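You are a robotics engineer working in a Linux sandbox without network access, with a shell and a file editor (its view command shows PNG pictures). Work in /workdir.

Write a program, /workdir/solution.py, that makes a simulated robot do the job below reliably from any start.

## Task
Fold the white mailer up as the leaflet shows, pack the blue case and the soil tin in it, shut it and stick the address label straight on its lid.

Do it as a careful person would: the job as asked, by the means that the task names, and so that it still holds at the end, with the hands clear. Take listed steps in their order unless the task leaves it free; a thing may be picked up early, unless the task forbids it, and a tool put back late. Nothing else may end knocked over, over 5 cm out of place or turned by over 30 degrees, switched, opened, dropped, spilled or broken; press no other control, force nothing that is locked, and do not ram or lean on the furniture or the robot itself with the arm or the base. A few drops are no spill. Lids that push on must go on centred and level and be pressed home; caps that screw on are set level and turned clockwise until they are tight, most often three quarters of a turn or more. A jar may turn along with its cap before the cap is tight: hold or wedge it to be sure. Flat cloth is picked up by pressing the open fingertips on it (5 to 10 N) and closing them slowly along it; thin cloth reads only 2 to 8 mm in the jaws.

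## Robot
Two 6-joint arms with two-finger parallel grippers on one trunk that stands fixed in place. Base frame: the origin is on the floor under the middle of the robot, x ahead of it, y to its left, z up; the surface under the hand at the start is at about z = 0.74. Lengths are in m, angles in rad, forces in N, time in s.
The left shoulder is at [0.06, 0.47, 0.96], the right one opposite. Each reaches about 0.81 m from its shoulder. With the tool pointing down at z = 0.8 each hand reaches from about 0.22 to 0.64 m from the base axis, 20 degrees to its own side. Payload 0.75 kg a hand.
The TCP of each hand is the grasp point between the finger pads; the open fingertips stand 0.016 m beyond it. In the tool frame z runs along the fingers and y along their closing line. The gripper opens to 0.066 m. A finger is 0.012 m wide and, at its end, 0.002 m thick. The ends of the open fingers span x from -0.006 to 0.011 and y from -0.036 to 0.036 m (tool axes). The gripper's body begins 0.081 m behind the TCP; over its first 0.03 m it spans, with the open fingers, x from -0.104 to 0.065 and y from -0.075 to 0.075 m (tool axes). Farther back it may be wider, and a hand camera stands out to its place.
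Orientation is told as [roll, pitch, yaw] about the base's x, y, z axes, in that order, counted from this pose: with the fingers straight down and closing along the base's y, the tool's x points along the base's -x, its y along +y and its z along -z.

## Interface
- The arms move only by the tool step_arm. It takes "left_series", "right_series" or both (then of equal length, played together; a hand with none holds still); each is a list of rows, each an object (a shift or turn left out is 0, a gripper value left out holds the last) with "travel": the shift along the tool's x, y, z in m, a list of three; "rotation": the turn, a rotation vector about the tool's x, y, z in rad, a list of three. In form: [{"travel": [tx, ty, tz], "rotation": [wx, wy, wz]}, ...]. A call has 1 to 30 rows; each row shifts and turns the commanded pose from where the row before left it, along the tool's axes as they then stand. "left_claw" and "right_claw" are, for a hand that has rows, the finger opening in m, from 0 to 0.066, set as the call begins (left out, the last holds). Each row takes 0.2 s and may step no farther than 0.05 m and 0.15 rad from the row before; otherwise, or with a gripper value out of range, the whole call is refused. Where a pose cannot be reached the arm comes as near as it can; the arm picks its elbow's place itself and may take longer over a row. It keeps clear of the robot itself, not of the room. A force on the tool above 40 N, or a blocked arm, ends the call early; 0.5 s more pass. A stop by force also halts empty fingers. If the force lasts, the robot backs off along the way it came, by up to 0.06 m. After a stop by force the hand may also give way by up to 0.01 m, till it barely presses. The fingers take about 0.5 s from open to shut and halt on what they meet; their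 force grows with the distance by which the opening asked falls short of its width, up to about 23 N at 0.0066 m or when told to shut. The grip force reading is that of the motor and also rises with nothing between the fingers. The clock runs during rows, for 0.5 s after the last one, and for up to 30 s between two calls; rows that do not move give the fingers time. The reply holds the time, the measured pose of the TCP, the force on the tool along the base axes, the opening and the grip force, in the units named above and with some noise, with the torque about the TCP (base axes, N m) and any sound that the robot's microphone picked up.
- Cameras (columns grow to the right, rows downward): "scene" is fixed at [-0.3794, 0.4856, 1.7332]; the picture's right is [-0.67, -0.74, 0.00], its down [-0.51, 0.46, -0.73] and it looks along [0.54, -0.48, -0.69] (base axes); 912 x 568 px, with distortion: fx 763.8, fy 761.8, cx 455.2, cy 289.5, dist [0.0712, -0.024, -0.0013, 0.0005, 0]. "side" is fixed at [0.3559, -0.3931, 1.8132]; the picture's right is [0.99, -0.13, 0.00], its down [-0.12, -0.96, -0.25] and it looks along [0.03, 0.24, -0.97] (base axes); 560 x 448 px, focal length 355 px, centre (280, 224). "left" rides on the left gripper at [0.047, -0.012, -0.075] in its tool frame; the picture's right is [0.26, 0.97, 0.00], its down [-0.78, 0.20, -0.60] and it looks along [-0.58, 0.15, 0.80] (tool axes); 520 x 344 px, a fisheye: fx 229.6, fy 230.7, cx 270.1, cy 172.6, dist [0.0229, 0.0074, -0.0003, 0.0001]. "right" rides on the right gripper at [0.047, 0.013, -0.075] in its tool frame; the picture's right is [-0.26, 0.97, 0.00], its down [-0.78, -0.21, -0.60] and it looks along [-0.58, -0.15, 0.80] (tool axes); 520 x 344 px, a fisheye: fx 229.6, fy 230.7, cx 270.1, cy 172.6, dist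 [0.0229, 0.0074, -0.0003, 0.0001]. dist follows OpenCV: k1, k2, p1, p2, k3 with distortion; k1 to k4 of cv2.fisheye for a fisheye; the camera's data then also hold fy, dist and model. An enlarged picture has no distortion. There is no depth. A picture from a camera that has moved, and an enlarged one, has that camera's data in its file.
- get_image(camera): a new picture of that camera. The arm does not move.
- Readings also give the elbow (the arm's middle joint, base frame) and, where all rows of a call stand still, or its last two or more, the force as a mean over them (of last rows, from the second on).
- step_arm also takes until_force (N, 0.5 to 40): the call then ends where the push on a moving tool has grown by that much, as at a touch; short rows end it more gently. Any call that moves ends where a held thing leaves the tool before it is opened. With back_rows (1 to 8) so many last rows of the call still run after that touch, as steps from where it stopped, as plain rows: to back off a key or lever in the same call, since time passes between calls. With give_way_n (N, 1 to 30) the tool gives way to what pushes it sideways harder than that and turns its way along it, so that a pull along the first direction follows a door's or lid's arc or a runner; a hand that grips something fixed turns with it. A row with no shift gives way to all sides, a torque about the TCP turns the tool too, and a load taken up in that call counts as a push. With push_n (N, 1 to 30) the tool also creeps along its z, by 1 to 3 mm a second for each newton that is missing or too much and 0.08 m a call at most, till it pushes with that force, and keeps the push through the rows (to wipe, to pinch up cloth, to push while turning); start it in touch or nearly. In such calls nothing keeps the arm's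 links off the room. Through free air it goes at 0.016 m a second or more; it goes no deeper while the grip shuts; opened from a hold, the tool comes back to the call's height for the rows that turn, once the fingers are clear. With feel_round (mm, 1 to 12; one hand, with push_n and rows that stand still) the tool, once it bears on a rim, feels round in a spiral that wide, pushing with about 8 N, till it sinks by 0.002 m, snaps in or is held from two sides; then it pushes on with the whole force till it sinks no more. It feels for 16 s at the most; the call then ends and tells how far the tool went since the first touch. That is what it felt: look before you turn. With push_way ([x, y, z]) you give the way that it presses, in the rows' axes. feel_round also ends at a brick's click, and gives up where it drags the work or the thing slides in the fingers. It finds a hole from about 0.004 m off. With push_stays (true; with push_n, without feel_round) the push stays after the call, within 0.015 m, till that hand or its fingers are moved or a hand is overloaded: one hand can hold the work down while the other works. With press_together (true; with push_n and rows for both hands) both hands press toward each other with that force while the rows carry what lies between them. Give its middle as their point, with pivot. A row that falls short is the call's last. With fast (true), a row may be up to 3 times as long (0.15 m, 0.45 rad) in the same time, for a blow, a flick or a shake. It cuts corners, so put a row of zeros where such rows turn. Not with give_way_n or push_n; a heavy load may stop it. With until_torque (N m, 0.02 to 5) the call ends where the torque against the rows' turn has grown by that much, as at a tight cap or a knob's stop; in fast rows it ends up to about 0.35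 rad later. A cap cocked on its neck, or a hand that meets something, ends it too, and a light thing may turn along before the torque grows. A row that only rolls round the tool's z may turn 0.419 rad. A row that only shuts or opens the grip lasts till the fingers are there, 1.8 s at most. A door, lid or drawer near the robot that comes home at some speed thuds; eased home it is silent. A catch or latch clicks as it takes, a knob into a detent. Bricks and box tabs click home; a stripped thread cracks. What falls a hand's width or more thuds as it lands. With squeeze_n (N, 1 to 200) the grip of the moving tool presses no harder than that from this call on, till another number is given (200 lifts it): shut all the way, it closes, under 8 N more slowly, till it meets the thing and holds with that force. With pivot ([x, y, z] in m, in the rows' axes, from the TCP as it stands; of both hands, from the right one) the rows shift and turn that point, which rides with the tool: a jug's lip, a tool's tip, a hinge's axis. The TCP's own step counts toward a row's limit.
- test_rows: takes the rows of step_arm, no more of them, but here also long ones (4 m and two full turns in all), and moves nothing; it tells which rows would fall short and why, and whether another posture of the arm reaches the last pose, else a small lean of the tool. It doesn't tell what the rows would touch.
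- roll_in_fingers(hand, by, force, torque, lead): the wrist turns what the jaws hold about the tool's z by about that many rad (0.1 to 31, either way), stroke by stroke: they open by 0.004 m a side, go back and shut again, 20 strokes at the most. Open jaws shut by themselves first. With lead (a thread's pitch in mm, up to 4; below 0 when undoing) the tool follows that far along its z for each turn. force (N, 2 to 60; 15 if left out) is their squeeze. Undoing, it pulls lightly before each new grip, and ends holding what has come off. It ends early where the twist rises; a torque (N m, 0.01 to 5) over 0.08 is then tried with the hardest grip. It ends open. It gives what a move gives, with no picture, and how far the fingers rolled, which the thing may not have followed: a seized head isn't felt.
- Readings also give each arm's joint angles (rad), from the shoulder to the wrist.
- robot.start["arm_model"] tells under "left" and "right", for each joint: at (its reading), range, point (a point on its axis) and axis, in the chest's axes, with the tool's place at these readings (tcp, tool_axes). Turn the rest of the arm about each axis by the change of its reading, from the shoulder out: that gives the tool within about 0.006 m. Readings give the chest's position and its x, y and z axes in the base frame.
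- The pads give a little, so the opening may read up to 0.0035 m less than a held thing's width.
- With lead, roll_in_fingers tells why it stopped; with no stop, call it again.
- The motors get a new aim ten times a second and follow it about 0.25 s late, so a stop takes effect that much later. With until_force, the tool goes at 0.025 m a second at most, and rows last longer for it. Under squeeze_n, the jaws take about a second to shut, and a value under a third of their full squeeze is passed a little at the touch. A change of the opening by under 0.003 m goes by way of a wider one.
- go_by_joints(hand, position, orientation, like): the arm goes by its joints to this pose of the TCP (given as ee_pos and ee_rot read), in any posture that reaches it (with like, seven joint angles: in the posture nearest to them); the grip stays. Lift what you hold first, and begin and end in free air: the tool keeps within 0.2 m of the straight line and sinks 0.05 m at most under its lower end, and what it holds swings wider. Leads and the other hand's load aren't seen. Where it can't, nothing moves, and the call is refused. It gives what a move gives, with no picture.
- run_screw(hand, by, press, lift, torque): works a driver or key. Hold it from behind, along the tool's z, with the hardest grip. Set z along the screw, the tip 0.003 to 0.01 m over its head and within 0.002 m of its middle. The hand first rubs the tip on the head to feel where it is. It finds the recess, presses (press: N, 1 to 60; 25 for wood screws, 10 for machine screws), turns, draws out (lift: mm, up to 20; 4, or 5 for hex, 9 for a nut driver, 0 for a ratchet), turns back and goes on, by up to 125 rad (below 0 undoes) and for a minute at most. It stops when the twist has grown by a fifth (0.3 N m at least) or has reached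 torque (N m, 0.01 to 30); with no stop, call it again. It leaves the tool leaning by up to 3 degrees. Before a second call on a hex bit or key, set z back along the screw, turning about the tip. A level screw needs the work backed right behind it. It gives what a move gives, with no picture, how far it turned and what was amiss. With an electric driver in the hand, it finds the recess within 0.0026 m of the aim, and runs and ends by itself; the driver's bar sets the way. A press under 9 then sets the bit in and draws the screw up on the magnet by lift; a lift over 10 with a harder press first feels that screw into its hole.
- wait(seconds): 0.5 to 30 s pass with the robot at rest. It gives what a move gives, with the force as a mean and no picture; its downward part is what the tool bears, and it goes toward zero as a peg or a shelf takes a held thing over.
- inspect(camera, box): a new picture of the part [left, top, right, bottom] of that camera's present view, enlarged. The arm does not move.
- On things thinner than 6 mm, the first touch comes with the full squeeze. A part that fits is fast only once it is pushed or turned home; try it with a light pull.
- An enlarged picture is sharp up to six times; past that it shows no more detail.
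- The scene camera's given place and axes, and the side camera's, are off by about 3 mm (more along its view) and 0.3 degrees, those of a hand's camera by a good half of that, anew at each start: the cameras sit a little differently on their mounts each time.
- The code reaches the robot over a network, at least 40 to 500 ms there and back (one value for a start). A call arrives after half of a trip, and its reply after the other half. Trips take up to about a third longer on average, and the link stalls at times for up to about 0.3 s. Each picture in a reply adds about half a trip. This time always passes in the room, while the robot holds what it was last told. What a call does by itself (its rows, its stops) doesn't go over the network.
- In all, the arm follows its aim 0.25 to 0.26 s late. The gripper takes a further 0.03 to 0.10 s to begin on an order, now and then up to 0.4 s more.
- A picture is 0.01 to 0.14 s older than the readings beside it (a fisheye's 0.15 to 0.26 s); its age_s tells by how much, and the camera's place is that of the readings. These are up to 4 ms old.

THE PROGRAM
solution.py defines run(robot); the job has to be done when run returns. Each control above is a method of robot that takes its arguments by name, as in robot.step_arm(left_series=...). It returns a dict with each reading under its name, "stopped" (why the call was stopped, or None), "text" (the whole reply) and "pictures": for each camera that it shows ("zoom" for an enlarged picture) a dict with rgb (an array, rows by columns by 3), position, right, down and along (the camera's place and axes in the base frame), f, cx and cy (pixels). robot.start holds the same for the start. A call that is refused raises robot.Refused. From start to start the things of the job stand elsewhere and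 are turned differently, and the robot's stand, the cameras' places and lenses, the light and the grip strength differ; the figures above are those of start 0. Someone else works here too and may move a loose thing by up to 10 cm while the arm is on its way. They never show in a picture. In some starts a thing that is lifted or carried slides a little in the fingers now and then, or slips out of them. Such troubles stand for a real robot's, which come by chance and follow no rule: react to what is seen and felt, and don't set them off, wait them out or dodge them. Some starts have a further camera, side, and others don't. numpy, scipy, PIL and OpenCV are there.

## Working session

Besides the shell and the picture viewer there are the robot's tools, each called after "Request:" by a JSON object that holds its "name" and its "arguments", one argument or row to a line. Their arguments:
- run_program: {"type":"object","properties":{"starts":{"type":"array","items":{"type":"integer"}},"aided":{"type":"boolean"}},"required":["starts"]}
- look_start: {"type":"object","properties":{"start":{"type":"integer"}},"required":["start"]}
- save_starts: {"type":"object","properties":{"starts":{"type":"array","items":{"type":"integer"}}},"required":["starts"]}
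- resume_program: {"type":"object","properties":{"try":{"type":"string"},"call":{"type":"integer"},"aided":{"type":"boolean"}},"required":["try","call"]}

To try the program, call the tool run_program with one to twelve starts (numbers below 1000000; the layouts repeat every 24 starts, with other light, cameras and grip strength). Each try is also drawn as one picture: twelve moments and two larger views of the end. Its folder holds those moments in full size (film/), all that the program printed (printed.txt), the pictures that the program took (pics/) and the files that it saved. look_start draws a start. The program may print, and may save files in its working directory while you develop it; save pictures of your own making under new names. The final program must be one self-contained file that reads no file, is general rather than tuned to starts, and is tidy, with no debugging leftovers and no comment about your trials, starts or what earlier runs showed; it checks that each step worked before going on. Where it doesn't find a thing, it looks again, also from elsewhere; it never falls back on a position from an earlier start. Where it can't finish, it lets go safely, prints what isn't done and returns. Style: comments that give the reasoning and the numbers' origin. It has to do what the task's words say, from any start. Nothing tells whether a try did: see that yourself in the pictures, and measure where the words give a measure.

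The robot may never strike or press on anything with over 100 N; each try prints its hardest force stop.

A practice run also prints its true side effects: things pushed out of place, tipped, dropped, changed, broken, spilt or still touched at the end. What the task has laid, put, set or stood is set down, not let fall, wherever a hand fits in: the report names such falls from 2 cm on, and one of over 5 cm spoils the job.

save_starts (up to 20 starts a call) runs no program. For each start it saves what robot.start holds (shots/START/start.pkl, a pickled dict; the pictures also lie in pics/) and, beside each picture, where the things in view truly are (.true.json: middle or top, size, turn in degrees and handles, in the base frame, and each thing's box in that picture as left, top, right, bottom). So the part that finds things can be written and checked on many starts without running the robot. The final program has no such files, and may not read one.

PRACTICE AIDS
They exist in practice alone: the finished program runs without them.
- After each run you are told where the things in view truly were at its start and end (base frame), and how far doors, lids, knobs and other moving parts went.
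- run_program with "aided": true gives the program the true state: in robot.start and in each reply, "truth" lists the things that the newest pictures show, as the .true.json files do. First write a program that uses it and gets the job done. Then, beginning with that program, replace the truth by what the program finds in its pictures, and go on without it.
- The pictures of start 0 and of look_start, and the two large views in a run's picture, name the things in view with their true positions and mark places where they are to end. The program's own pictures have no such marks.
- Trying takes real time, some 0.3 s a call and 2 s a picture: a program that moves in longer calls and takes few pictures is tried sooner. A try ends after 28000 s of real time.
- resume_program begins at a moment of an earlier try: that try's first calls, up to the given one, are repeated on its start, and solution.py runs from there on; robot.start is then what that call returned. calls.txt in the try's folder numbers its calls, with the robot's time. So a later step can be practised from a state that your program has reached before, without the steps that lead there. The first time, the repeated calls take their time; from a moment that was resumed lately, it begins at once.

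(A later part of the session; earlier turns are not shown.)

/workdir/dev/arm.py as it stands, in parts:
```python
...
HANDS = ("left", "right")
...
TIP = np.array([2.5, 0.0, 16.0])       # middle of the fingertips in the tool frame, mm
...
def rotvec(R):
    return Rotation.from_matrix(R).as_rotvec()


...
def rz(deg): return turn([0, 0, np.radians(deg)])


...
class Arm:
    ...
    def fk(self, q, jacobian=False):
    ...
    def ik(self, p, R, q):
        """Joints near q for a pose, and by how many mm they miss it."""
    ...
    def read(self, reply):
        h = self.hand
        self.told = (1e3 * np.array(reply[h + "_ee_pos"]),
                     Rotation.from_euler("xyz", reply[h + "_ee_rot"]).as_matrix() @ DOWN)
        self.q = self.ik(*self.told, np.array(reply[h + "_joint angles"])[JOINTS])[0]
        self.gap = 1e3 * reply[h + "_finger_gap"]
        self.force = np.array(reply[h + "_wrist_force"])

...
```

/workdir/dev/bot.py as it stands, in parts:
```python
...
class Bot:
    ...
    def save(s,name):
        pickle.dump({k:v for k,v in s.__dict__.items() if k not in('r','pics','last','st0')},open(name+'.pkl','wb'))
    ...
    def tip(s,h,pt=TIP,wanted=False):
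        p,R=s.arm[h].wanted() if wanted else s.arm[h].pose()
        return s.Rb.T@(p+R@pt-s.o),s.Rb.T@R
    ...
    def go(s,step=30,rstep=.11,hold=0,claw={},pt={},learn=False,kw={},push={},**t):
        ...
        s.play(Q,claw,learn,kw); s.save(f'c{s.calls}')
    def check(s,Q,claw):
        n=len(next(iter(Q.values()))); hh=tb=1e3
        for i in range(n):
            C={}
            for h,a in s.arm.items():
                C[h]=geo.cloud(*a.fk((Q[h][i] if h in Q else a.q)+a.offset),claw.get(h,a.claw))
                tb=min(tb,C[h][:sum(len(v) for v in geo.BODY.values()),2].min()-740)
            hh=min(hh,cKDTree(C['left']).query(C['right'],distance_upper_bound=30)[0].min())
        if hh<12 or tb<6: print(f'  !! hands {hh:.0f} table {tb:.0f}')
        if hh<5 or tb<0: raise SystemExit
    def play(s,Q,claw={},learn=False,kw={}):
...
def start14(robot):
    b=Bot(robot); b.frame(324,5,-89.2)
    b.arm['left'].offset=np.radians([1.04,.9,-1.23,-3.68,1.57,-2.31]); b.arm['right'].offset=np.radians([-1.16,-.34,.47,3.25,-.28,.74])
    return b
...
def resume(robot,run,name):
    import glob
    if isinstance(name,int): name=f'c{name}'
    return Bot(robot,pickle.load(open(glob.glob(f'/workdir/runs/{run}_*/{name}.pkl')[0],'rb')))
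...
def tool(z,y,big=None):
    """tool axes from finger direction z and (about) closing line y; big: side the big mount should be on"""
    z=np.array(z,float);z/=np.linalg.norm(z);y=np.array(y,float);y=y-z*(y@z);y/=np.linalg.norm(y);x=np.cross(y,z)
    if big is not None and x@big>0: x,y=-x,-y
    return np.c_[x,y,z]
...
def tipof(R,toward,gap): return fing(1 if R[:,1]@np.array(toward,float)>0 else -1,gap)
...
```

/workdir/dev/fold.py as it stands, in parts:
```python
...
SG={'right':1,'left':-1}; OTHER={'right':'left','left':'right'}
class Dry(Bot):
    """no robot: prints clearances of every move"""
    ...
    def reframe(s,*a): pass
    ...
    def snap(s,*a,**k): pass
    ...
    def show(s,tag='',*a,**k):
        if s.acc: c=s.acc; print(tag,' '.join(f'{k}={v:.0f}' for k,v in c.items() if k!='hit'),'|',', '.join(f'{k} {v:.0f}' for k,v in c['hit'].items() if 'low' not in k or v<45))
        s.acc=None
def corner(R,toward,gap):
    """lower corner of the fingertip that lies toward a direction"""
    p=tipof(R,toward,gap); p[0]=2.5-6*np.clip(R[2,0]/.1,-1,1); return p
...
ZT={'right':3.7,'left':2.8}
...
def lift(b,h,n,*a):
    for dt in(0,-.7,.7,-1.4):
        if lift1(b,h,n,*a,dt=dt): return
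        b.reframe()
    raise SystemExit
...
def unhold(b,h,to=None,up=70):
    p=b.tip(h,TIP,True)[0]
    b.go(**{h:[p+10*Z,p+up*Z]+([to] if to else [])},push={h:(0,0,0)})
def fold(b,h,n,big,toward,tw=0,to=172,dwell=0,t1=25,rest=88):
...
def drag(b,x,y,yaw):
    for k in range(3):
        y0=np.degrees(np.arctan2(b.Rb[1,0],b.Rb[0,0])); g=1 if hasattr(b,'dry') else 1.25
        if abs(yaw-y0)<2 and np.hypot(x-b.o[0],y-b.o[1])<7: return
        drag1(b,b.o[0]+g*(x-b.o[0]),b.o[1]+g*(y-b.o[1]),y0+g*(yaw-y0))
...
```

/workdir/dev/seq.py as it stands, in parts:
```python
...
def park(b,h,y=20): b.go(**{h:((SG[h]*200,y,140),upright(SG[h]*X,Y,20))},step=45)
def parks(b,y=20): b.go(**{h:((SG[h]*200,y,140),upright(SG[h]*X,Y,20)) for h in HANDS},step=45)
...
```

```bash
cd /workdir
cat > dev/L.py <<'E'
from fold import *
from seq import park,parks
def pose(s,out=0,fwd=0):
    """closing line along X, big mount to the front; body leans outward on side s and forward"""
    return rx(fwd)@ry(s*out)@tool(-Z,X,-Y)
def P3(b,h,x,y,z): return np.array([x,y,z+ZT[h]-3.])
def press(b,h,x,y,out=20,fwd=0,F=9,up=70):
    R=pose(SG[h],out,fwd); p=P3(b,h,x,y,3.5)
    b.go(**{h:[(p+up*Z,R),p+8*Z]},claw={h:0},push={h:(0,0,0)})
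    b.go(**{h:p},step=4,push={h:(0,0,-F)},hold=1)
def earpt(b,h,sy,th,e=36,r=25):
    t=np.radians(th); return P3(b,h,SG[h]*90,sy*(59+r*np.cos(t)-e*np.sin(t)),1.5+r*np.sin(t)+e*np.cos(t))
def crank(b,h,sy,f0,f1,to=95,dwell=0,out=8):
    s=SG[h]; n='BW' if sy>0 else 'FW'; b.skip=(h[0].upper()+n[0]+'E',)
    p=earpt(b,h,sy,0)+s*4*X; R=pose(s,out,f0)
    b.go(**{h:[(p-55*R[:,2],R),p]},claw={h:36},push={h:(0,0,0)})
    b.go(**{h:p},claw={h:0},hold=5,kw={'squeeze_n':14}); b.show('gripped',[h])
    T=np.linspace(0,to,11)[1:]
    for part in (T[:5],T[5:]):
        b.go(**{h:[(earpt(b,h,sy,t),pose(s,out,f0+(f1-f0)*t/to)) for t in part]},step=8)
        if hasattr(b,'dry'): b.show('sweep'); b.A[n]=part[-1]; b.go(**{h:earpt(b,h,sy,part[-1])})
        b.show('crank',[h])
    if dwell: b.r.wait(seconds=dwell) if not hasattr(b,'dry') else 0; b.calls+=1
def letgo(b,h,back=60,gap=30):
    p,R=b.tip(h,TIP,True)
    b.go(**{h:p},claw={h:gap},hold=2,push={h:(0,0,0)},kw={'squeeze_n':200}); b.go(**{h:p-back*R[:,2]},step=20); b.skip=()
def setA(b,**k):
    if hasattr(b,'dry'): b.A.update(k)
def ears(b):
    parks(b)
    for h in ('right','left'):
        S=h[0].upper(); s=SG[h]; o=OTHER[h]
        lift(b,h,S+'BE',Y,-Y,0,12); b.reframe()
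        lift(b,h,S+'FE',Y,-Y); b.reframe()
        lift(b,h,S+'IW',Y,-Y); b.reframe(); park(b,h)
    for h in ('right','left'):
        S=h[0].upper(); s=SG[h]; o=OTHER[h]
        press(b,o,-s*72,0,22); b.reframe()
        fold(b,h,S+'FE',Y,-Y,0,to=155,rest=80)
        fold(b,h,S+'BE',Y,-Y,0,to=155,rest=80); park(b,h)
        unhold(b,o); park(b,o); b.show('ears')
def walls(b):
    b.go(**{h:((SG[h]*150,-20,130),pose(SG[h],15)) for h in HANDS})
    press(b,'right',38,-22,15); b.reframe()
    crank(b,'left',1,0,28,dwell=10); setA(b,BW=58); letgo(b,'left'); b.show('back done')
    b.go(left=((-100,-60,120),pose(-1,8,10)))
    crank(b,'left',-1,15,5); b.show('front')
def raise1(b,h,y=-15):
    s=SG[h];out=s*X;S=h[0].upper();b.skip=(S+'IW',S+'WT',S+'OW');H=[h];P=lambda *a:[P3(b,h,s*x,y,z) for x,z in a]
    R=pose(s,10);lo={h:corner(R,out,50)}
    b.go(**{h:[(P((223,110))[0],R)]+P((223,9))},claw={h:50},pt=lo,push={h:(0,0,0)})
    b.go(**{h:P((223,1.5))},pt=lo,step=4,hold=1)
    b.go(**{h:P((213,2),(205,18),(196,30),(180,52))},pt=lo,step=9);b.show('r1',H,lo)
    b.go(**{h:P((160,72),(130,92),(96,100))},pt=lo,step=12);b.show('r2',H,lo)
    b.go(**{h:[(p,pose(s,20)) for p in P((80,98),(65,90),(55,78))]},pt=lo,step=12);b.show('r3',H,lo)
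    b.go(**{h:P((80,110),(120,140),(200,140))},pt=lo,step=25);b.show('r4',H,lo)
def roll(b,h,y=-15):
    s=SG[h];out=s*X;S=h[0].upper();H=[h];P=lambda *a:[P3(b,h,s*x,y,z) for x,z in a]
    R=pose(s,25);hi={h:corner(R,-out,66)}
    b.go(**{h:[(P((185,135))[0],R)]+P((180,80))},claw={h:66},pt=hi)
    b.go(**{h:P((140,85),(100,98),(75,98),(55,85))},pt=hi,step=12);b.show('v1',H,hi)
def vee(b,h,y=-15):
    s=SG[h];out=s*X;S=h[0].upper();H=[h];P=lambda *a:[P3(b,h,s*x,y,z) for x,z in a]
    for gap,o,x,z in((60,20,46,68),(54,12,46,52),(46,5,52,38),(35,0,61,28),(22,0,73,22)):
        R=pose(s,o);hi={h:tipof(R,-out,gap)}
        b.go(**{h:(P((x,z))[0],R)},claw={h:gap},pt=hi,step=6,hold=1);b.show('v',H,hi)
    b.go(**{h:P((89.5,20))},claw={h:0},step=6,hold=4);b.show('squeezed',H)
if __name__=='__main__':
    b=Dry(324,5,-89);ears(b);walls(b);unhold(b,'right');raise1(b,'right');roll(b,'right');setA(b,BW=88);vee(b,'right')
E
cd dev; time python L.py
```

```text
up RBE g57.0 hh=99 el=49 w5=46 w6=59 x=276 | 
up RFE g57.0 hh=99 el=44 w5=38 w6=72 x=179 | 
up RIW g57.0 hh=99 el=68 w5=37 w6=72 x=179 | 
up LBE g57.0 hh=99 el=54 w5=47 w6=64 x=262 | 
up LFE g57.0 hh=99 el=50 w5=36 w6=74 x=176 | 
up LIW g57.0 hh=99 el=71 w5=36 w6=73 x=176 | 
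fold RFE hh=58 el=81 w5=22 w6=157 x=179 | 
fold RBE hh=58 el=77 w5=23 w6=41 x=179 | 
MISS left 1 [-96.6   0.6  97. ]
real	0m16.266s
user	0m16.064s
sys	0m0.147s
```

```bash
cd /workdir/dev; python - <<'E'
import re
s=open('bot.py').read()
s=s.replace("    def check(s,Q,claw):\n        n=len","""    def solve(s,h,p,R):
        a=s.arm[h]; w=p-195*R[:,2]; d=w-a.point[0]; az=np.arctan2(d[1],d[0])
        q=np.array([a.at[0]+0,.3,1.2,0,1.3,0.]); keep=a.range.copy(); a.range=keep.copy(); a.range[5]=[-9,9]
        d0=a.point[4]-a.point[0]; q[0]=a.at[0]+(az-np.arctan2(d0[1],d0[0]))*a.axis[0][2]
        R1=a.fk(q)[1]; M=R1.T@R; q[5]=np.arctan2(M[1,0]-M[0,1],M[0,0]+M[1,1])*np.sign(a.axis[5]@a.axes[:,2])
        q,miss=a.ik(p,R,q); a.range=keep; q[5]=(q[5]+np.pi)%(2*np.pi)-np.pi
        if miss>1 or abs(q[5])>3.02: print('MISS fly',h,round(miss),np.degrees(q)); raise SystemExit
        return q-a.offset
    def fly(s,claw={},pt={},**t):
        G={h:s.solve(h,s.o+s.Rb@(np.array(p,float)-R@np.array(pt.get(h,TIP),float)),s.Rb@R) for h,(p,R) in t.items()}
        n=1
        for h,q in G.items():
            a=s.arm[h]; a.push=np.zeros(3); P=[a.fk(a.goal+(q-a.goal)*u) for u in np.linspace(0,1,9)]
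            n=max(n,int(np.ceil(8*max(max(np.linalg.norm(A[0]-B[0])/42,np.linalg.norm(rotvec(A[1].T@B[1]))/.135) for A,B in zip(P,P[1:])))))
        Q={h:np.linspace(s.arm[h].goal,q,n+1)[1:] for h,q in G.items()}
        s.check(Q,claw); s.play(Q,claw); s.save(f'c{s.calls}')
    def check(s,Q,claw):
        n=len""")
open('bot.py','w').write(s)
s=open('L.py').read()
s=s.replace("def press(b,h,x,y,out=20,fwd=0,F=9,up=70):\n    R=pose(SG[h],out,fwd);","def press(b,h,x,y,out=20,fwd=0,F=9,up=70,flip=0):\n    R=pose(SG[h],out,fwd)@rz(flip);")
s=s.replace("press(b,o,-s*72,0,22)","press(b,o,-s*72,0,22,flip=180)")
s=s.replace("b.go(**{h:((SG[h]*150,-20,130),pose(SG[h],15)) for h in HANDS})","b.fly(**{h:((SG[h]*150,-20,130),pose(SG[h],8)) for h in HANDS})")
s=s.replace("press(b,'right',38,-22,15)","press(b,'right',42,-22,10)")
s=s.replace("b=Dry(324,5,-89);ears(b);walls(b)","b=Dry(324,5,-89);parks(b);b.A=dict(RFE=80,LFE=80,RBE=80,LBE=80,RIW=10,LIW=10);walls(b)")
open('L.py','w').write(s)
E
time python L.py
```

```text
gripped hh=64 el=78 w5=41 w6=139 x=188 | 
sweep hh=15 el=87 w5=35 w6=137 x=225 | 
crank hh=15 el=100 w5=35 w6=118 x=225 | 
sweep hh=10 el=103 w5=27 w6=111 x=171 | 
crank hh=10 el=111 w5=27 w6=74 x=171 | 
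back done hh=10 el=111 w5=27 w6=80 x=143 | 
gripped hh=48 el=111 w5=30 w6=110 x=75 | 
sweep hh=20 el=111 w5=30 w6=108 x=94 | 
crank hh=20 el=111 w5=33 w6=108 x=135 | 
sweep hh=12 el=106 w5=34 w6=122 x=145 | 
crank hh=12 el=106 w5=35 w6=122 x=176 | r fp-FW 2, r fm-FW 4
r1 hh=11 el=90 w5=28 w6=151 x=190 | l fp-LFE -1, l fm-LFE -1
r2 hh=62 el=94 w5=40 w6=139 x=198 | l fp-LFE -1, l fm-LFE -1
r3 hh=30 el=95 w5=41 w6=138 x=197 | l fp-LFE -1, l fm-LFE -1
r4 hh=44 el=97 w5=43 w6=152 x=198 | l fp-LFE -1, l fm-LFE -1
MISS right 10 [220.1 -17.5 108.3]
real	0m7.227s
user	0m7.333s
sys	0m0.063s
```

```bash
cd /workdir/dev; python - <<'E'
s=open('L.py').read()
s=s.replace("""    R=pose(s,25);hi={h:corner(R,-out,66)}
    b.go(**{h:[(P((185,135))[0],R)]+P((180,80))},claw={h:66},pt=hi)
    b.go(**{h:P((140,85),(100,98),(75,98),(55,85))},pt=hi,step=12)""","""    R=pose(s,12);hi={h:corner(R,-out,66)}
    b.go(**{h:[(P((185,135))[0],R)]+P((180,80))},claw={h:66},pt=hi)
    b.go(**{h:[(p,pose(s,o)) for p,o in zip(P((140,85),(100,98),(75,98),(55,85)),(15,22,25,25))]},pt=hi,step=12)""")
s=s.replace("b.go(left=((-100,-60,120),pose(-1,8,10)))\n    crank(b,'left',-1,15,5)","b.go(left=((-100,-60,120),pose(-1,12,0)))\n    crank(b,'left',-1,0,0,out=12)")
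s=s.replace("crank(b,'left',1,0,28,dwell=10)","crank(b,'left',1,0,28,dwell=10,out=12)")
s=s.replace("press(b,'right',42,-22,10)","press(b,'right',42,-18,12)")
open('L.py','w').write(s)
E
time python L.py; cat > ../solution.py <<'E'
from sys import path; path.insert(0,'/workdir/dev')
from L import *
def run(robot):
    b=start14(robot);b.reframe()
    parks(b);drag(b,345,5,-90)
    ears(b);b.snap(size=200)
    walls(b);b.snap(size=200)
E
```

```text
gripped hh=65 el=78 w5=39 w6=143 x=188 | 
sweep hh=26 el=90 w5=29 w6=142 x=225 | 
crank hh=26 el=104 w5=29 w6=122 x=225 | 
sweep hh=20 el=106 w5=21 w6=115 x=171 | 
crank hh=20 el=114 w5=21 w6=68 x=171 | r cam-L 2, r cam-RLW 3
back done hh=20 el=114 w5=21 w6=76 x=143 | 
gripped hh=37 el=110 w5=28 w6=126 x=125 | 
sweep hh=30 el=110 w5=32 w6=130 x=128 | 
crank hh=30 el=110 w5=35 w6=130 x=160 | 
sweep hh=24 el=107 w5=34 w6=134 x=167 | 
crank hh=24 el=107 w5=34 w6=134 x=188 | r fp-FW 5
r1 hh=22 el=91 w5=28 w6=151 x=194 | l fp-LFE -1, l fm-LFE -1
r2 hh=70 el=94 w5=40 w6=139 x=198 | l fp-LFE -1, l fm-LFE -1
r3 hh=37 el=95 w5=41 w6=138 x=197 | l fp-LFE -1, l fm-LFE -1
r4 hh=50 el=97 w5=43 w6=152 x=198 | l fp-LFE -1, l fm-LFE -1
v1 hh=88 el=111 w5=31 w6=158 x=198 | l fp-LFE -1, l fm-LFE -1
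v hh=75 el=105 w5=32 w6=154 x=198 | l fp-LFE -1, l fm-LFE -1
v hh=56 el=99 w5=36 w6=141 x=198 | l fp-LFE -1, l fm-LFE -1
v hh=43 el=94 w5=43 w6=131 x=198 | l fp-LFE -1, l fm-LFE -1, r fp-RFE 4
v hh=38 el=90 w5=50 w6=125 x=197 | l fp-LFE -1, l fm-LFE -1, r fp-RFE -1
v hh=41 el=91 w5=52 w6=123 x=198 | l fp-LFE -1, l fm-LFE -1, r fp-RFE -1
squeezed hh=48 el=93 w5=51 w6=124 x=198 | l fp-LFE -1, l fm-LFE -1, r fp-RFE -1
real	0m8.341s
user	0m8.413s
sys	0m0.064s
```

Request:
{"name": "run_program", "arguments": {
  "starts": [14],
  "aided": true
}}

```text
start 14: the program ran to its end; ended at 206 s after 105 calls; force stops 0; side effects: post box is still touched; picture: runs/039_start14/film.png
truly, at the start (base frame, m): white mailer middle [0.324, 0.005, 0.741], turned -89.0 degrees; blue case middle [0.468, -0.297, 0.757], turned 19.0 degrees; white mailer inside top [0.328, 0.005, 0.743], turned -89.0 degrees; soil tin middle [0.494, -0.37, 0.757], turned 19.0 degrees; address label middle [0.312, 0.359, 0.815], turned -76.0 degrees; white mailer left outer wall middle [0.322, 0.127, 0.741], turned to -0.0 degrees (shut 90.0, open 0.0); white mailer left back ear middle [0.409, 0.122, 0.741], turned to 0.0 degrees (shut 90.0, open 0.0); white mailer back wall middle [0.412, 0.006, 0.741], turned to -0.0 degrees (shut 90.0, open 0.0); white mailer left wall top middle [0.322, 0.16, 0.741], turned to 0.0 degrees (shut 90.0, open 0.0); white mailer left front ear middle [0.235, 0.12, 0.741], turned to -0.0 degrees (shut 90.0, open 0.0); white mailer front wall middle [0.236, 0.003, 0.741], turned to 0.0 degrees (shut 90.0, open 0.0); white mailer left inner wall middle [0.321, 0.191, 0.741], turned to 0.0 degrees (shut 90.0, open 0.0); white mailer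 left lid wing middle [0.498, 0.111, 0.741], turned to 0.0 degrees (shut 90.0, open 0.0); white mailer lid middle [0.498, 0.007, 0.741], turned to -0.0 degrees (shut 90.0, open 0.0); white mailer right outer wall middle [0.325, -0.118, 0.741], turned to -0.0 degrees (shut 90.0, open 0.0); white mailer right back ear middle [0.412, -0.11, 0.741], turned to 0.0 degrees (shut 90.0, open 0.0)
truly, at the end (base frame, m): white mailer middle [0.372, 0.001, 0.741], turned -93.0 degrees; blue case middle [0.468, -0.297, 0.757], turned 19.0 degrees; white mailer inside top [0.376, 0.001, 0.743], turned -93.0 degrees; soil tin middle [0.494, -0.37, 0.757], turned 19.0 degrees; address label middle [0.312, 0.359, 0.815], turned -76.0 degrees; white mailer left front ear middle [0.297, 0.1, 0.772], turned to 80.3 degrees (shut 90.0, open 0.0); white mailer left outer wall middle [0.379, 0.123, 0.742], turned to 0.1 degrees (shut 90.0, open 0.0); white mailer right front ear middle [0.286, -0.088, 0.772], turned to 81.1 degrees (shut 90.0, open 0.0); white mailer right outer wall middle [0.365, -0.121, 0.742], turned to 0.1 degrees (shut 90.0, open 0.0); white mailer left wall top middle [0.381, 0.156, 0.742], turned to 0.4 degrees (shut 90.0, open 0.0); white mailer front wall middle [0.285, 0.006, 0.747], turned to 11.7 degrees (shut 90.0, open 0.0); white mailer left inner wall middle [0.383, 0.187, 0.746], turned to 8.5 degrees (shut 90.0, open 0.0); white mailer right wall top middle [0.363, -0.154, 0.742], turned to 0.5 degrees (shut 90.0, open 0.0); white mailer right back ear middle [0.449, -0.098, 0.771], turned to 81.4 degrees (shut 90.0, open 0.0); white mailer left back ear middle [0.46, 0.09, 0.771], turned to 80.2 degrees (shut 90.0, open 0.0); white mailer back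 wall middle [0.46, -0.004, 0.746], turned to 8.2 degrees (shut 90.0, open 0.0)
truly, parts that move: white mailer left outer wall turns from 90 (shut) to 0 (open) degrees: -0 at the start, -0.2 to 0.2 on the way, 0.1 at the end; white mailer left back ear turns from 90 (shut) to 0 (open) degrees: 0 at the start, 0 to 158 on the way, 80.2 at the end; white mailer back wall turns from 90 (shut) to 0 (open) degrees: -0 at the start, -0 to 25.4 on the way, 8.2 at the end; white mailer left wall top turns from 90 (shut) to 0 (open) degrees: 0 at the start, 0 to 9.1 on the way, 0.4 at the end; white mailer left front ear turns from 90 (shut) to 0 (open) degrees: -0 at the start, -0 to 157.7 on the way, 80.3 at the end; white mailer front wall turns from 90 (shut) to 0 (open) degrees: 0 at the start, 0 to 11.7 on the way, 11.7 at the end; white mailer left inner wall turns from 90 (shut) to 0 (open) degrees: 0 at the start, 0 to 29.8 on the way, 8.5 at the end; white mailer left lid wing turns from 90 (shut) to 0 (open) degrees: 0 at the start, 0 to 0.2 on the way, 0.2 at the end
F[6 -1 19] g55.9 || box[0 1 2]-89 RFE=39 RBE=14
25 t46.5 up RIW g58.5 | r [154  0  4] e[1 0 1] F[5 -3 20] g57.2 || box[-1 1 2]-90 RIW=31 RWT=7 RBE=14 RFE=14
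33 t60.4 up LBE g61.6 | l [-78 79  0] e[6 -3 -3] F[2 2 12] g42.1 || box[-1 0 1]-89 LBE=11 RIW=9 RWT=1
40 t72.5 up LBE g59.0 | l [-84 82  3] e[-1 0 0] F[-4 0 18] g53.8 || box[0 0 2]-90 LBE=51 RIW=9 RWT=1
47 t85.1 up LFE g58.8 | l [-85 -83  3] e[-2 -1 0] F[-9 -5 18] g56.2 || box[0 0 2]-90 LFE=40 RIW=9 RWT=1 LBE=22 RBE=14
54 t96.9 up LIW g59.3 | l [-153  -2  3] e[0 -2 0] F[-6 -5 18] g58.0 || box[1 1 2]-90 LIW=30 LWT=9 LBE=22 LFE=15 RIW=9 RWT=1 RBE=14
63 t114.9 fold RFE | r [49 -80 20] e[2 2 -2] F[0 0 1] g26.3 || box[1 1 1]-90 RFE=160 LFE=15 LBE=22 LIW=8 RWT=1 RIW=9
68 t127.2 fold RBE | r [50 84 20] e[3 2 -2] F[0 1 1] g26.5 || box[1 2 1]-90 RBE=159 LFE=15 LBE=22 LIW=8
72 t133.6 ears | l [-200  21 139] e[0 1 -1] F[2 2 -2] g0.0 | r [200 21 137] e[0 1 -3] F[-2 3 -1] g26.5 || box[1 2 1]-90 RIW=9 LIW=8 RBE=82 LBE=22 RFE=81 LFE=15
78 t147.2 fold LFE | l [-47 -81 22] e[1 1 1] F[1 0 2] g26.0 || box[-1 1 1]-90 LFE=158 RFE=81 RBE=82 RIW=9 LIW=8
83 t159.8 fold LBE | l [-46 82 22] e[1 0 0] F[0 0 2] g26.3 || box[-2 1 1]-90 LBE=158 RFE=81 RBE=82 RIW=9
87 t166.2 ears | l [-200  20 140] e[0 0 0] F[2 2 0] g26.3 | r [202 22 139] e[2 2 -1] F[-2 2 -1] g0.0 || box[-2 1 2]-90 LIW=8 RIW=9 LBE=81 RBE=82 LFE=80 RFE=81
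93 t179.5 gripped | l [-97 83 35] e[-3 -1 -2] F[-2 -2 1] g2.1 || box[0 1 1]-90 LBE=80 RFE=81 RBE=82 LIW=8
94 t181.3 crank | l [-104  63  41] e[-14 13 -3] F[1 7 -3] g2.3 || box[-3 -5 1]-86 LBE=80 RFE=81 BW=13 RBE=82 LIW=8
95 t182.9 crank | l [-103  53  41] e[-13 32 18] F[-5 8 14] g2.6 || box[-3 -6 1]-86 LBE=80 RFE=81 RBE=82 BW=23 LIW=8
98 t196.3 back done | l [-102  -6  74] e[0 1 -1] F[3 2 -1] g30.4 | r [45 -23  4] e[1 -3 0] F[5 -3 20] g0.0 || box[-3 -6 1]-86 RFE=81 LBE=80 LFE=80 LIW=8 RBE=82 BW=7
101 t201.3 gripped | l [-95 -83 37] e[-1 1 0] F[-4 0 7] g2.6 || box[-4 -6 1]-86 LFE=80 RFE=81 RBE=82 LIW=8 BW=7 RIW=9
102 t203.1 crank | l [-94 -59 38] e[-4 -9 -6] F[-8 -8 2] g3.4 || box[1 6 1]-92 LFE=87 RFE=81 FW=4 RBE=81 BW=8 LIW=8 RIW=9
STOP stopped in row 5 (left hand): the held thing left the tool; the commanded pose is now the measured one
104 t206.2 crank | l [-91 -22 22] e[-1 -1 -1] F[1 0 0] g0.0 || box[2 8 1]-93 LFE=80 RFE=81 FW=12 LIW=8 RBE=81 LBE=80 BW=8
104 t206.2 front | l [-91 -22 22] e[-1 -1 -1] F[1 0 0] g0.0 | r [47 -15  4] e[4 4 0] F[1 -1 2] g0.0 || box[2 8 1]-93 LFE=80 RFE=81 FW=12 LIW=8 RBE=81 LBE=80 BW=8
```

```bash
cd /workdir
cd dev; python - <<'E'
s=open('L.py').read()
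a=s.index("def earpt");b_=s.index("def letgo")
s=s[:a]+'''def earpose(b,h,sy,th,beta,r,e):
    s=SG[h];W=rx(sy*th)@ry(s*10)
    return P3(b,h,s*90,sy*59,1.5)+W@[0,sy*r,e],W@rx(sy*beta)@pose(s)
def wait(b,t):
    if not hasattr(b,'dry'): b.last=b.r.wait(seconds=t); b.calls+=1; b.save(f'c{b.calls}')
def grip(b,h,p,R,gap=36,N=14,back=50):
    b.fly(**{h:(p-back*R[:,2],R)},claw={h:gap}); b.go(**{h:p},step=15)
    b.go(**{h:p},claw={h:0},hold=4,kw={'squeeze_n':N}); b.show('gripped',[h])
def swing(b,h,sy,t0,t1,*g):
    n='BW' if sy>0 else 'FW'; b.skip=[x+n[0]+'E' for x in 'LR']+[n,'L','TF','LLW','RLW']*(sy>0)
    b.go(**{h:[earpose(b,h,sy,t,*g) for t in np.linspace(t0,t1,7)[1:]]},step=8); b.show('swing',[h]); b.skip=b.skip[:2]
    if hasattr(b,'dry'): b.A[n]=t1; b.go(**{h:earpose(b,h,sy,t1,*g)}); b.show('   end')
G1=(-12,25,40);G2=(-60,36,30)
def away(b,h,y=0): b.fly(**{h:((SG[h]*150,y,135),pose(SG[h],8))})
'''+s[b_:]
a=s.index("def walls");b_=s.index("def raise1")
s=s[:a]+'''def walls(b):
    b.fly(**{h:((SG[h]*150,0,135),pose(SG[h],8)) for h in HANDS})
    b.skip=('LBE','RBE')
    grip(b,'left',*earpose(b,'left',1,0,*G1)); swing(b,'left',1,0,47,*G1); b.reframe()
    grip(b,'right',*earpose(b,'right',1,47,*G2)); letgo(b,'left'); away(b,'left',-30)
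    swing(b,'right',1,47,95,*G2); wait(b,10); swing(b,'right',1,95,60,*G2); letgo(b,'right'); away(b,'right'); b.show('back done'); b.reframe()
    b.skip=('LFE','RFE')
    grip(b,'left',*earpose(b,'left',-1,0,*G1)); swing(b,'left',-1,0,47,*G1); b.reframe()
    grip(b,'right',*earpose(b,'right',-1,47,*G2)); letgo(b,'left'); b.fly(left=((-120,-59,135),tool(-Z,Y,-X)))
    swing(b,'right',-1,47,88,*G2); b.reframe(); b.skip=('FW','RFE')
    grip(b,'left',P3(b,'left',-48,-60,35),tool(-Z,Y,-X),N=200,back=60)
    letgo(b,'right'); away(b,'right'); b.show('front held')
'''+s[b_:]
s=s.replace("walls(b);unhold(b,'right');","walls(b);").replace("Dry(324,5,-89)","Dry(345,5,-90)")
open('L.py','w').write(s)
E
time python L.py
```

```text
gripped hh=99 el=67 w5=49 w6=149 x=231 | 
swing hh=99 el=74 w5=24 w6=148 x=211 | 
   end hh=99 el=111 w5=25 w6=70 x=211 | 
gripped hh=82 el=62 w5=64 w6=150 x=268 | 
swing hh=82 el=72 w5=25 w6=149 x=177 | r fp-RBE -0, r fm-RBE -0
   end hh=99 el=107 w5=32 w6=78 x=190 | 
swing hh=99 el=82 w5=32 w6=144 x=200 | 
   end hh=99 el=82 w5=56 w6=144 x=282 | 
back done hh=99 el=80 w5=56 w6=144 x=232 | 
gripped hh=99 el=111 w5=28 w6=125 x=109 | 
swing hh=99 el=84 w5=30 w6=146 x=130 | 
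   end hh=99 el=84 w5=76 w6=146 x=264 | 
gripped hh=82 el=104 w5=37 w6=124 x=124 | 
swing hh=81 el=77 w5=39 w6=147 x=146 | r fp-RFE -1, r fm-RFE -0
   end hh=99 el=78 w5=75 w6=134 x=263 | 
gripped hh=43 el=86 w5=54 w6=151 x=209 | 
front held hh=43 el=71 w5=56 w6=137 x=232 | l fp-FW -1, l fm-FW 1
r1 hh=81 el=108 w5=30 w6=151 x=217 | l fp-FW -1, l fm-FW 1
r2 hh=19 el=91 w5=42 w6=140 x=217 | l fp-FW -1, l fm-FW 1
r3 hh=3 el=92 w5=43 w6=139 x=217 | l fp-FW -1, l fm-FW 1
r4 hh=6 el=94 w5=44 w6=153 x=217 | l fp-FW -1, l fm-FW 1
v1 hh=38 el=108 w5=33 w6=158 x=217 | l fp-FW -1, l fm-FW 1
v hh=25 el=102 w5=33 w6=154 x=217 | l fp-FW -1, l fm-FW 1
v hh=5 el=96 w5=38 w6=141 x=217 | l fp-FW -1, l fm-FW 1
v hh=2 el=91 w5=45 w6=132 x=217 | l fp-FW -1, l fm-FW 1, r fp-RFE 3
v hh=2 el=87 w5=52 w6=126 x=217 | l fp-FW -1, l fm-FW 1, r fp-RFE -1
v hh=4 el=88 w5=53 w6=124 x=217 | l fp-FW -1, l fm-FW 1, r fp-RFE -1
squeezed hh=2 el=90 w5=52 w6=125 x=217 | l fp-FW -1, l fm-FW 1, r fp-RFE -1
real	0m9.801s
user	0m9.708s
sys	0m0.148s
```

```bash
cd /workdir/dev; python - <<'E'
s=open('L.py').read()
s=s.replace("b.fly(left=((-120,-59,135),tool(-Z,Y,-X)))","b.fly(left=((-120,-59,135),ry(-15)@tool(-Z,Y,-X)))")
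s=s.replace("grip(b,'left',P3(b,'left',-48,-60,35),tool(-Z,Y,-X),N=200,back=60)","grip(b,'left',P3(b,'left',-58,-60,35),ry(-15)@tool(-Z,Y,-X),N=200,back=60)")
open('L.py','w').write(s)
E
python L.py | tail -14; cat > ../solution.py <<'E'
from sys import path; path.insert(0,'/workdir/dev')
from L import *
def run(robot):
    b=resume(robot,'039',87);b.reframe()
    walls(b);b.snap(size=200)
    b.go(left=b.tip('left',TIP,True)[0],push={'left':(0,0,-6)},hold=1);b.reframe()
    raise1(b,'right');b.snap(size=200)
E
```

```text
   end hh=99 el=78 w5=75 w6=134 x=263 | 
gripped hh=61 el=105 w5=34 w6=137 x=209 | 
front held hh=61 el=71 w5=56 w6=137 x=232 | l fp-FW -1, l fm-FW -0
r1 hh=99 el=108 w5=30 w6=151 x=217 | l fp-FW -1, l fm-FW -0
r2 hh=54 el=91 w5=42 w6=140 x=217 | l fp-FW -1, l fm-FW -0
r3 hh=21 el=92 w5=43 w6=139 x=217 | l fp-FW -1, l fm-FW -0
r4 hh=36 el=94 w5=44 w6=153 x=217 | l fp-FW -1, l fm-FW -0
v1 hh=73 el=108 w5=33 w6=158 x=217 | l fp-FW -1, l fm-FW -0
v hh=60 el=102 w5=33 w6=154 x=217 | l fp-FW -1, l fm-FW -0
v hh=39 el=96 w5=38 w6=141 x=217 | l fp-FW -1, l fm-FW -0
v hh=27 el=91 w5=45 w6=132 x=217 | l fp-FW -1, l fm-FW -0, r fp-RFE 3
v hh=23 el=87 w5=52 w6=126 x=217 | l fp-FW -1, l fm-FW -0, r fp-RFE -1
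v hh=26 el=88 w5=53 w6=124 x=217 | l fp-FW -1, l fm-FW -0, r fp-RFE -1
squeezed hh=33 el=90 w5=52 w6=125 x=217 | l fp-FW -1, l fm-FW -0, r fp-RFE -1
```

Request:
{"name": "resume_program", "arguments": {
  "try": "039_start14",
  "call": 87,
  "aided": true
}}

```text
start 14: the program ran to its end; ended at 192 s after 12 calls; force stops 0; side effects: post box left front ear is still touched; post box right back ear is still touched; picture: runs/040_start14/film.png
truly, at the start (base frame, m): white mailer middle [0.324, 0.005, 0.741], turned -89.0 degrees; blue case middle [0.468, -0.297, 0.757], turned 19.0 degrees; white mailer inside top [0.328, 0.005, 0.743], turned -89.0 degrees; soil tin middle [0.494, -0.37, 0.757], turned 19.0 degrees; address label middle [0.312, 0.359, 0.815], turned -76.0 degrees; white mailer left outer wall middle [0.322, 0.127, 0.741], turned to -0.0 degrees (shut 90.0, open 0.0); white mailer left back ear middle [0.409, 0.122, 0.741], turned to 0.0 degrees (shut 90.0, open 0.0); white mailer back wall middle [0.412, 0.006, 0.741], turned to -0.0 degrees (shut 90.0, open 0.0); white mailer left wall top middle [0.322, 0.16, 0.741], turned to 0.0 degrees (shut 90.0, open 0.0); white mailer left front ear middle [0.235, 0.12, 0.741], turned to -0.0 degrees (shut 90.0, open 0.0); white mailer front wall middle [0.236, 0.003, 0.741], turned to 0.0 degrees (shut 90.0, open 0.0); white mailer left inner wall middle [0.321, 0.191, 0.741], turned to 0.0 degrees (shut 90.0, open 0.0); white mailer left lid wing middle [0.498, 0.111, 0.741], turned to 0.0 degrees (shut 90.0, open 0.0); white mailer lid middle [0.498, 0.007, 0.741], turned to -0.0 degrees (shut 90.0, open 0.0); white mailer right outer wall middle [0.325, -0.118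, 0.741], turned to -0.0 degrees (shut 90.0, open 0.0); white mailer right back ear middle [0.412, -0.11, 0.741], turned to 0.0 degrees (shut 90.0, open 0.0)
truly, at the end (base frame, m): white mailer middle [0.291, 0.0, 0.741], turned -87.0 degrees; blue case middle [0.468, -0.297, 0.757], turned 19.0 degrees; white mailer inside top [0.295, 0.0, 0.743], turned -87.0 degrees; soil tin middle [0.494, -0.37, 0.757], turned 19.0 degrees; address label middle [0.312, 0.359, 0.815], turned -76.0 degrees; white mailer right back ear middle [0.377, -0.085, 0.773], turned to 90.1 degrees (shut 90.0, open 0.0); white mailer right outer wall middle [0.298, -0.122, 0.742], turned to 0.1 degrees (shut 90.0, open 0.0); white mailer right wall top middle [0.3, -0.155, 0.742], turned to 0.5 degrees (shut 90.0, open 0.0); white mailer back wall middle [0.379, 0.005, 0.747], turned to 11.6 degrees (shut 90.0, open 0.0); white mailer right inner wall middle [0.302, -0.186, 0.746], turned to 9.0 degrees (shut 90.0, open 0.0); white mailer right lid wing middle [0.47, -0.093, 0.764], turned to 0.1 degrees (shut 90.0, open 0.0); white mailer right front ear middle [0.21, -0.099, 0.768], turned to 80.8 degrees (shut 90.0, open 0.0); white mailer left back ear middle [0.366, 0.099, 0.772], turned to 80.5 degrees (shut 90.0, open 0.0); white mailer left inner wall middle [0.28, 0.186, 0.746], turned to 8.5 degrees (shut 90.0, open 0.0); white mailer lid middle [0.463, 0.01, 0.764], turned to -0.8 degrees (shut 90.0, open 0.0); white mailer left wall top middle [0.282, 0.155, 0.742], turned to 0.4 degrees (shut 90.0, open 0.0)
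truly, parts that move: white mailer left outer wall turns from 90 (shut) to 0 (open) degrees: -0 at the start, -0.2 to 0.2 on the way, -0 at the end; white mailer left back ear turns from 90 (shut) to 0 (open) degrees: 0 at the start, 0 to 158 on the way, 80.5 at the end; white mailer back wall turns from 90 (shut) to 0 (open) degrees: -0 at the start, -0 to 11.7 on the way, 11.6 at the end; white mailer left wall top turns from 90 (shut) to 0 (open) degrees: 0 at the start, 0 to 9.1 on the way, 0.4 at the end; white mailer left front ear turns from 90 (shut) to 0 (open) degrees: -0 at the start, -0 to 157.7 on the way, 80 at the end; white mailer front wall turns from 90 (shut) to 0 (open) degrees: 0 at the start, 0 to 0.2 on the way, 0 at the end; white mailer left inner wall turns from 90 (shut) to 0 (open) degrees: 0 at the start, 0 to 29.8 on the way, 8.5 at the end; white mailer left lid wing turns from 90 (shut) to 0 (open) degrees: 0 at the start, 0 to 0.2 on the way, 0.2 at the end
91 t176.6 gripped | l [-96 83 40] e[1 -1 -1] F[3 3 -1] g2.3 || box[1 0 2]-90 LBE=81 LIW=8 RIW=9 RFE=81
92 t179.7 swing | l [-95 48 46] e[1 1 0] F[1 1 2] g2.3 || box[-7 -38  3]-94 tilt1 LBE=83 BW=7 LIW=8 RBE=81 L=-1 RIW=9 LFE=80
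95 t183.8 gripped | r [96 63 47] e[1 1 -2] F[-4 1 1] g3.6 || box[-1 -2 2]-95 tilt1 LBE=83 RBE=81 BW=7 RIW=9 LIW=8
   >> right hand out of reach, approached as far as the arm can: row 12 (row 12: the arm would meet the robot's body; short by 0.004 m and 0.07 rad)
99 t191.5 short | l [-150 -29 138] e[0 1 3] F[0 0 -1] g30.4 | r [95 42 44] e[0 15 9] F[0 3 9] g2.3 || box[13 -34  1]-87 RBE=90 BW=12 RIW=9 RFE=81 LBE=80 LIW=8 L=-1
```

```bash
cd /workdir; ls runs/039_start14/film runs/040_start14/film; tail -22 runs/039_start14/calls.txt | cut -c1-200; python - <<'E'
from PIL import Image
import glob
f=sorted(glob.glob('/workdir/runs/039_start14/film/*.png'))[-3:]+sorted(glob.glob('/workdir/runs/040_start14/film/*.png'))[-7::3]
ims=[Image.open(x).convert('RGB') for x in f];print(f,[i.size for i in ims])
W=Image.new('RGB',(1500,940))
for i,m in enumerate(ims): W.paste(m.resize((500,int(500*m.size[1]/m.size[0]))),(i%3*500,i//3*470))
W.save('/tmp/a.png')
E
```

```text
runs/039_start14/film:
00_0s.png
01_19s.png
02_32s.png
03_50s.png
04_68s.png
05_79s.png
06_97s.png
07_113s.png
08_136s.png
09_162s.png
10_181s.png
11_206s.png

runs/040_start14/film:
00_0s.png
01_12s.png
02_32s.png
03_45s.png
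04_61s.png
05_74s.png
06_91s.png
07_104s.png
08_127s.png
09_145s.png
10_172s.png
11_192s.png
84 162.2 s step_arm
85 163.5 s step_arm
86 164.8 s step_arm
87 166.2 s step_arm
88 166.3 s inspect
89 171.9 s step_arm
90 174.2 s step_arm
91 175.4 s step_arm
92 177.4 s step_arm
93 179.5 s step_arm
94 181.3 s step_arm
95 182.9 s step_arm
96 193.6 s wait
97 195.0 s step_arm
98 196.3 s step_arm
99 198.0 s step_arm
100 199.4 s step_arm
101 201.3 s step_arm
102 203.1 s step_arm
103 205.3 s step_arm
104 206.2 s step_arm
105 206.3 s inspect
['/workdir/runs/039_start14/film/09_162s.png', '/workdir/runs/039_start14/film/10_181s.png', '/workdir/runs/039_start14/film/11_206s.png', '/workdir/runs/040_start14/film/05_74s.png', '/workdir/runs/040_start14/film/08_127s.png', '/workdir/runs/040_start14/film/11_192s.png'] [(640, 400), (640, 400), (640, 400), (640, 400), (640, 400), (640, 400)]
```

View /tmp/a.png

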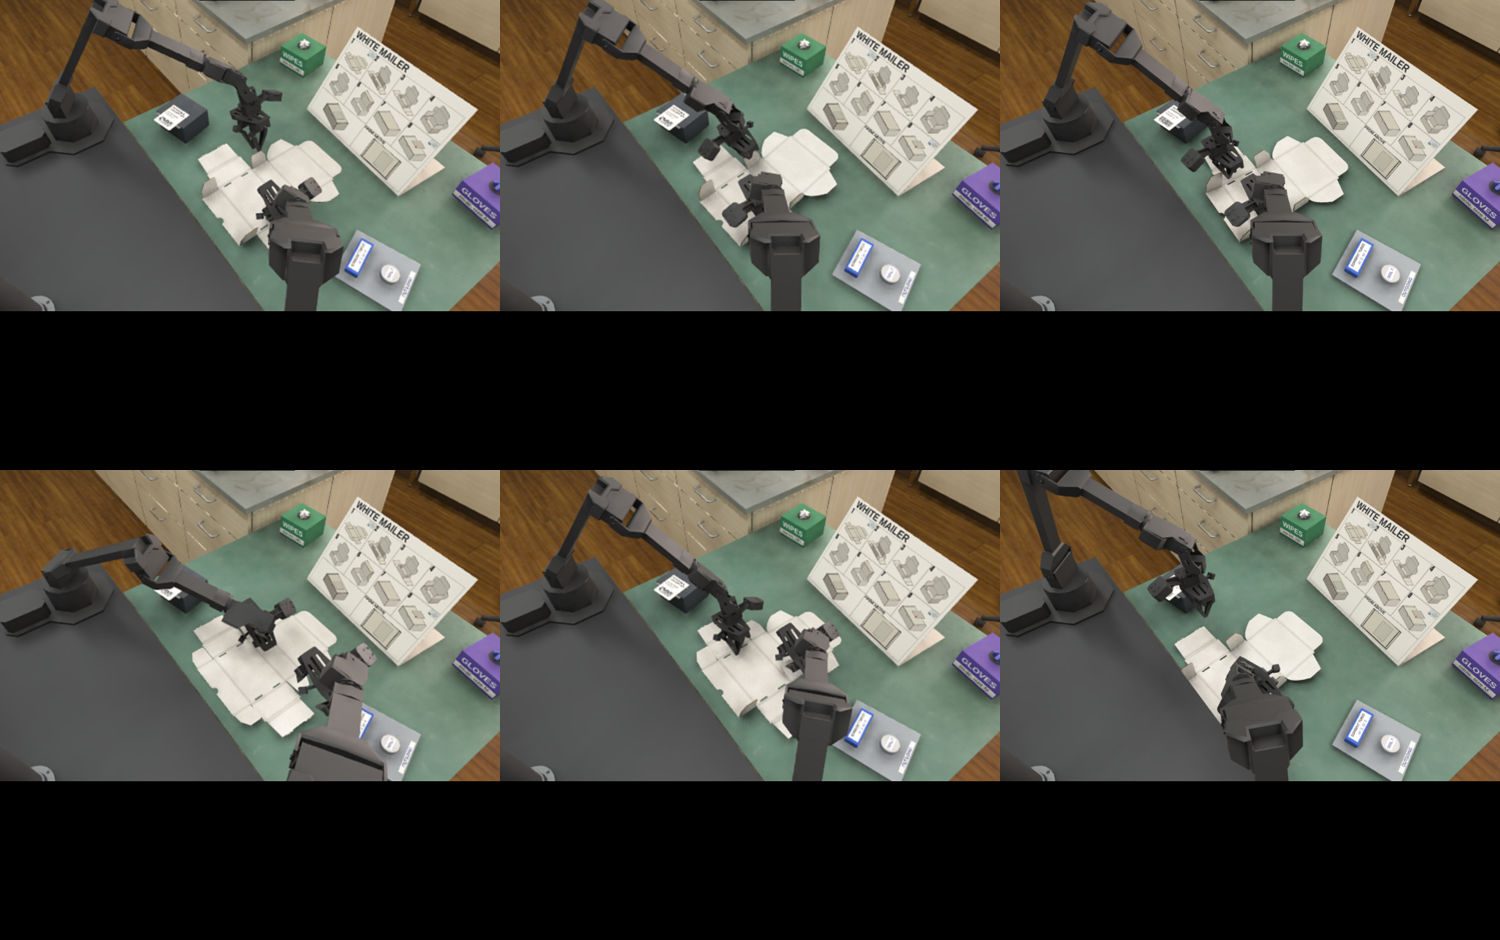

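```bash
cd /workdir/dev; python - <<'E'
s=open('L.py').read()
a=s.index("def walls");b_=s.index("def raise1")
s=s[:a]+'''def earpt(b,h,sy,th,r=38,e=22,more=0):
    W=rx(sy*th)@ry(SG[h]*10); v=np.array([0,sy*r,e]); v=v*(1+more/np.linalg.norm(v))
    return P3(b,h,SG[h]*90,sy*59,1.5)+W@v
def crank(b,h,sy,f0,f1,to=92,dwell=0,out=10):
    s=SG[h]; n='BW' if sy>0 else 'FW'; b.skip=(h[0].upper()+n[0]+'E',)
    Rt=lambda t:pose(s,out,f0+(f1-f0)*t/to)
    grip(b,h,earpt(b,h,sy,0),Rt(0),N=8,back=65)
    for T in ((10,20,30),(40,50,60),(70,80,to)):
        if hasattr(b,'dry'): b.A[n]=T[0]-10
        b.go(**{h:[(earpt(b,h,sy,t,more=3),Rt(t)) for t in T]},step=6,push={h:np.array([0,-sy*2.5*T[-1]/90,1])})
        if hasattr(b,'dry'): b.show('sweep'); b.A[n]=T[-1]; b.go(**{h:earpt(b,h,sy,T[-1])})
        b.show('crank',[h])
    if dwell: wait(b,dwell); b.show('dwelt',[h])
    setA(b,**{n:58})
    b.go(**{h:[(earpt(b,h,sy,t,more=2),Rt(t)) for t in (78,62)]},step=8,push={h:(0,0,0)}); letgo(b,h); b.show('cranked')
def walls(b):
    b.fly(**{h:((SG[h]*150,0,135),pose(SG[h],8)) for h in HANDS})
    press(b,'right',45,-18,12); b.reframe()
    crank(b,'left',1,0,30,dwell=8); b.reframe()
    crank(b,'left',-1,0,0,to=80); b.reframe()
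def holdfront(b):
    R=ry(-15)@tool(-Z,Y,-X); h='left'; k={h:tipof(R,-Y,50)}; b.skip=('FW',)
    b.fly(left=((-75,-80,110),R),claw={h:50}); b.go(left=[P3(b,h,-68,-110,70),P3(b,h,-58,-105,33)],pt=k,step=15)
    b.go(left=P3(b,h,-58,-72,36),pt=k,step=8); b.show('pushed',[h])
    for g,y in((30,-65),(12,-61)): b.go(left=P3(b,h,-58,y+g/2-3,36),claw={h:g},hold=1,step=6)
    b.go(left=P3(b,h,-58,-60,36),claw={h:0},hold=3);setA(b,FW=88)
    b.go(left=P3(b,h,-58,-60,36),push={h:(0,2.5,-6)},hold=1); b.show('front held')
    unhold(b,'right',up=100); b.show('let go'); b.reframe()
'''+s[b_:]
s=s.replace("walls(b);raise1","walls(b);holdfront(b);raise1")
open('L.py','w').write(s)
E
python L.py | head -22; cat > ../solution.py <<'E'
from sys import path; path.insert(0,'/workdir/dev')
from L import *
def run(robot):
    b=resume(robot,'039',87);b.reframe()
    walls(b);b.snap(size=200)
E
```

```text
gripped hh=75 el=77 w5=40 w6=144 x=214 | 
sweep hh=49 el=80 w5=40 w6=143 x=290 | 
crank hh=47 el=90 w5=40 w6=135 x=289 | 
sweep hh=29 el=92 w5=29 w6=133 x=246 | 
crank hh=29 el=101 w5=29 w6=117 x=246 | 
sweep hh=26 el=102 w5=24 w6=112 x=204 | 
crank hh=25 el=110 w5=24 w6=78 x=206 | l cam-LLW 3
cranked hh=27 el=101 w5=24 w6=117 x=214 | 
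gripped hh=43 el=107 w5=32 w6=126 x=135 | 
sweep hh=37 el=111 w5=33 w6=128 x=137 | 
crank hh=35 el=111 w5=36 w6=128 x=151 | 
sweep hh=33 el=108 w5=37 w6=130 x=154 | 
crank hh=32 el=108 w5=38 w6=130 x=173 | 
sweep hh=32 el=106 w5=39 w6=132 x=177 | 
crank hh=31 el=106 w5=39 w6=132 x=188 | 
cranked hh=32 el=106 w5=39 w6=132 x=175 | 
pushed hh=14 el=103 w5=32 w6=141 x=171 | 
front held hh=14 el=103 w5=34 w6=136 x=209 | 
let go hh=12 el=87 w5=41 w6=132 x=214 | 
r1 hh=56 el=93 w5=30 w6=151 x=215 | l fp-FW -1, l fm-FW 0
r2 hh=54 el=91 w5=42 w6=140 x=217 | l fp-FW -1, l fm-FW 0
r3 hh=21 el=92 w5=43 w6=139 x=217 | l fp-FW -1, l fm-FW 0
```

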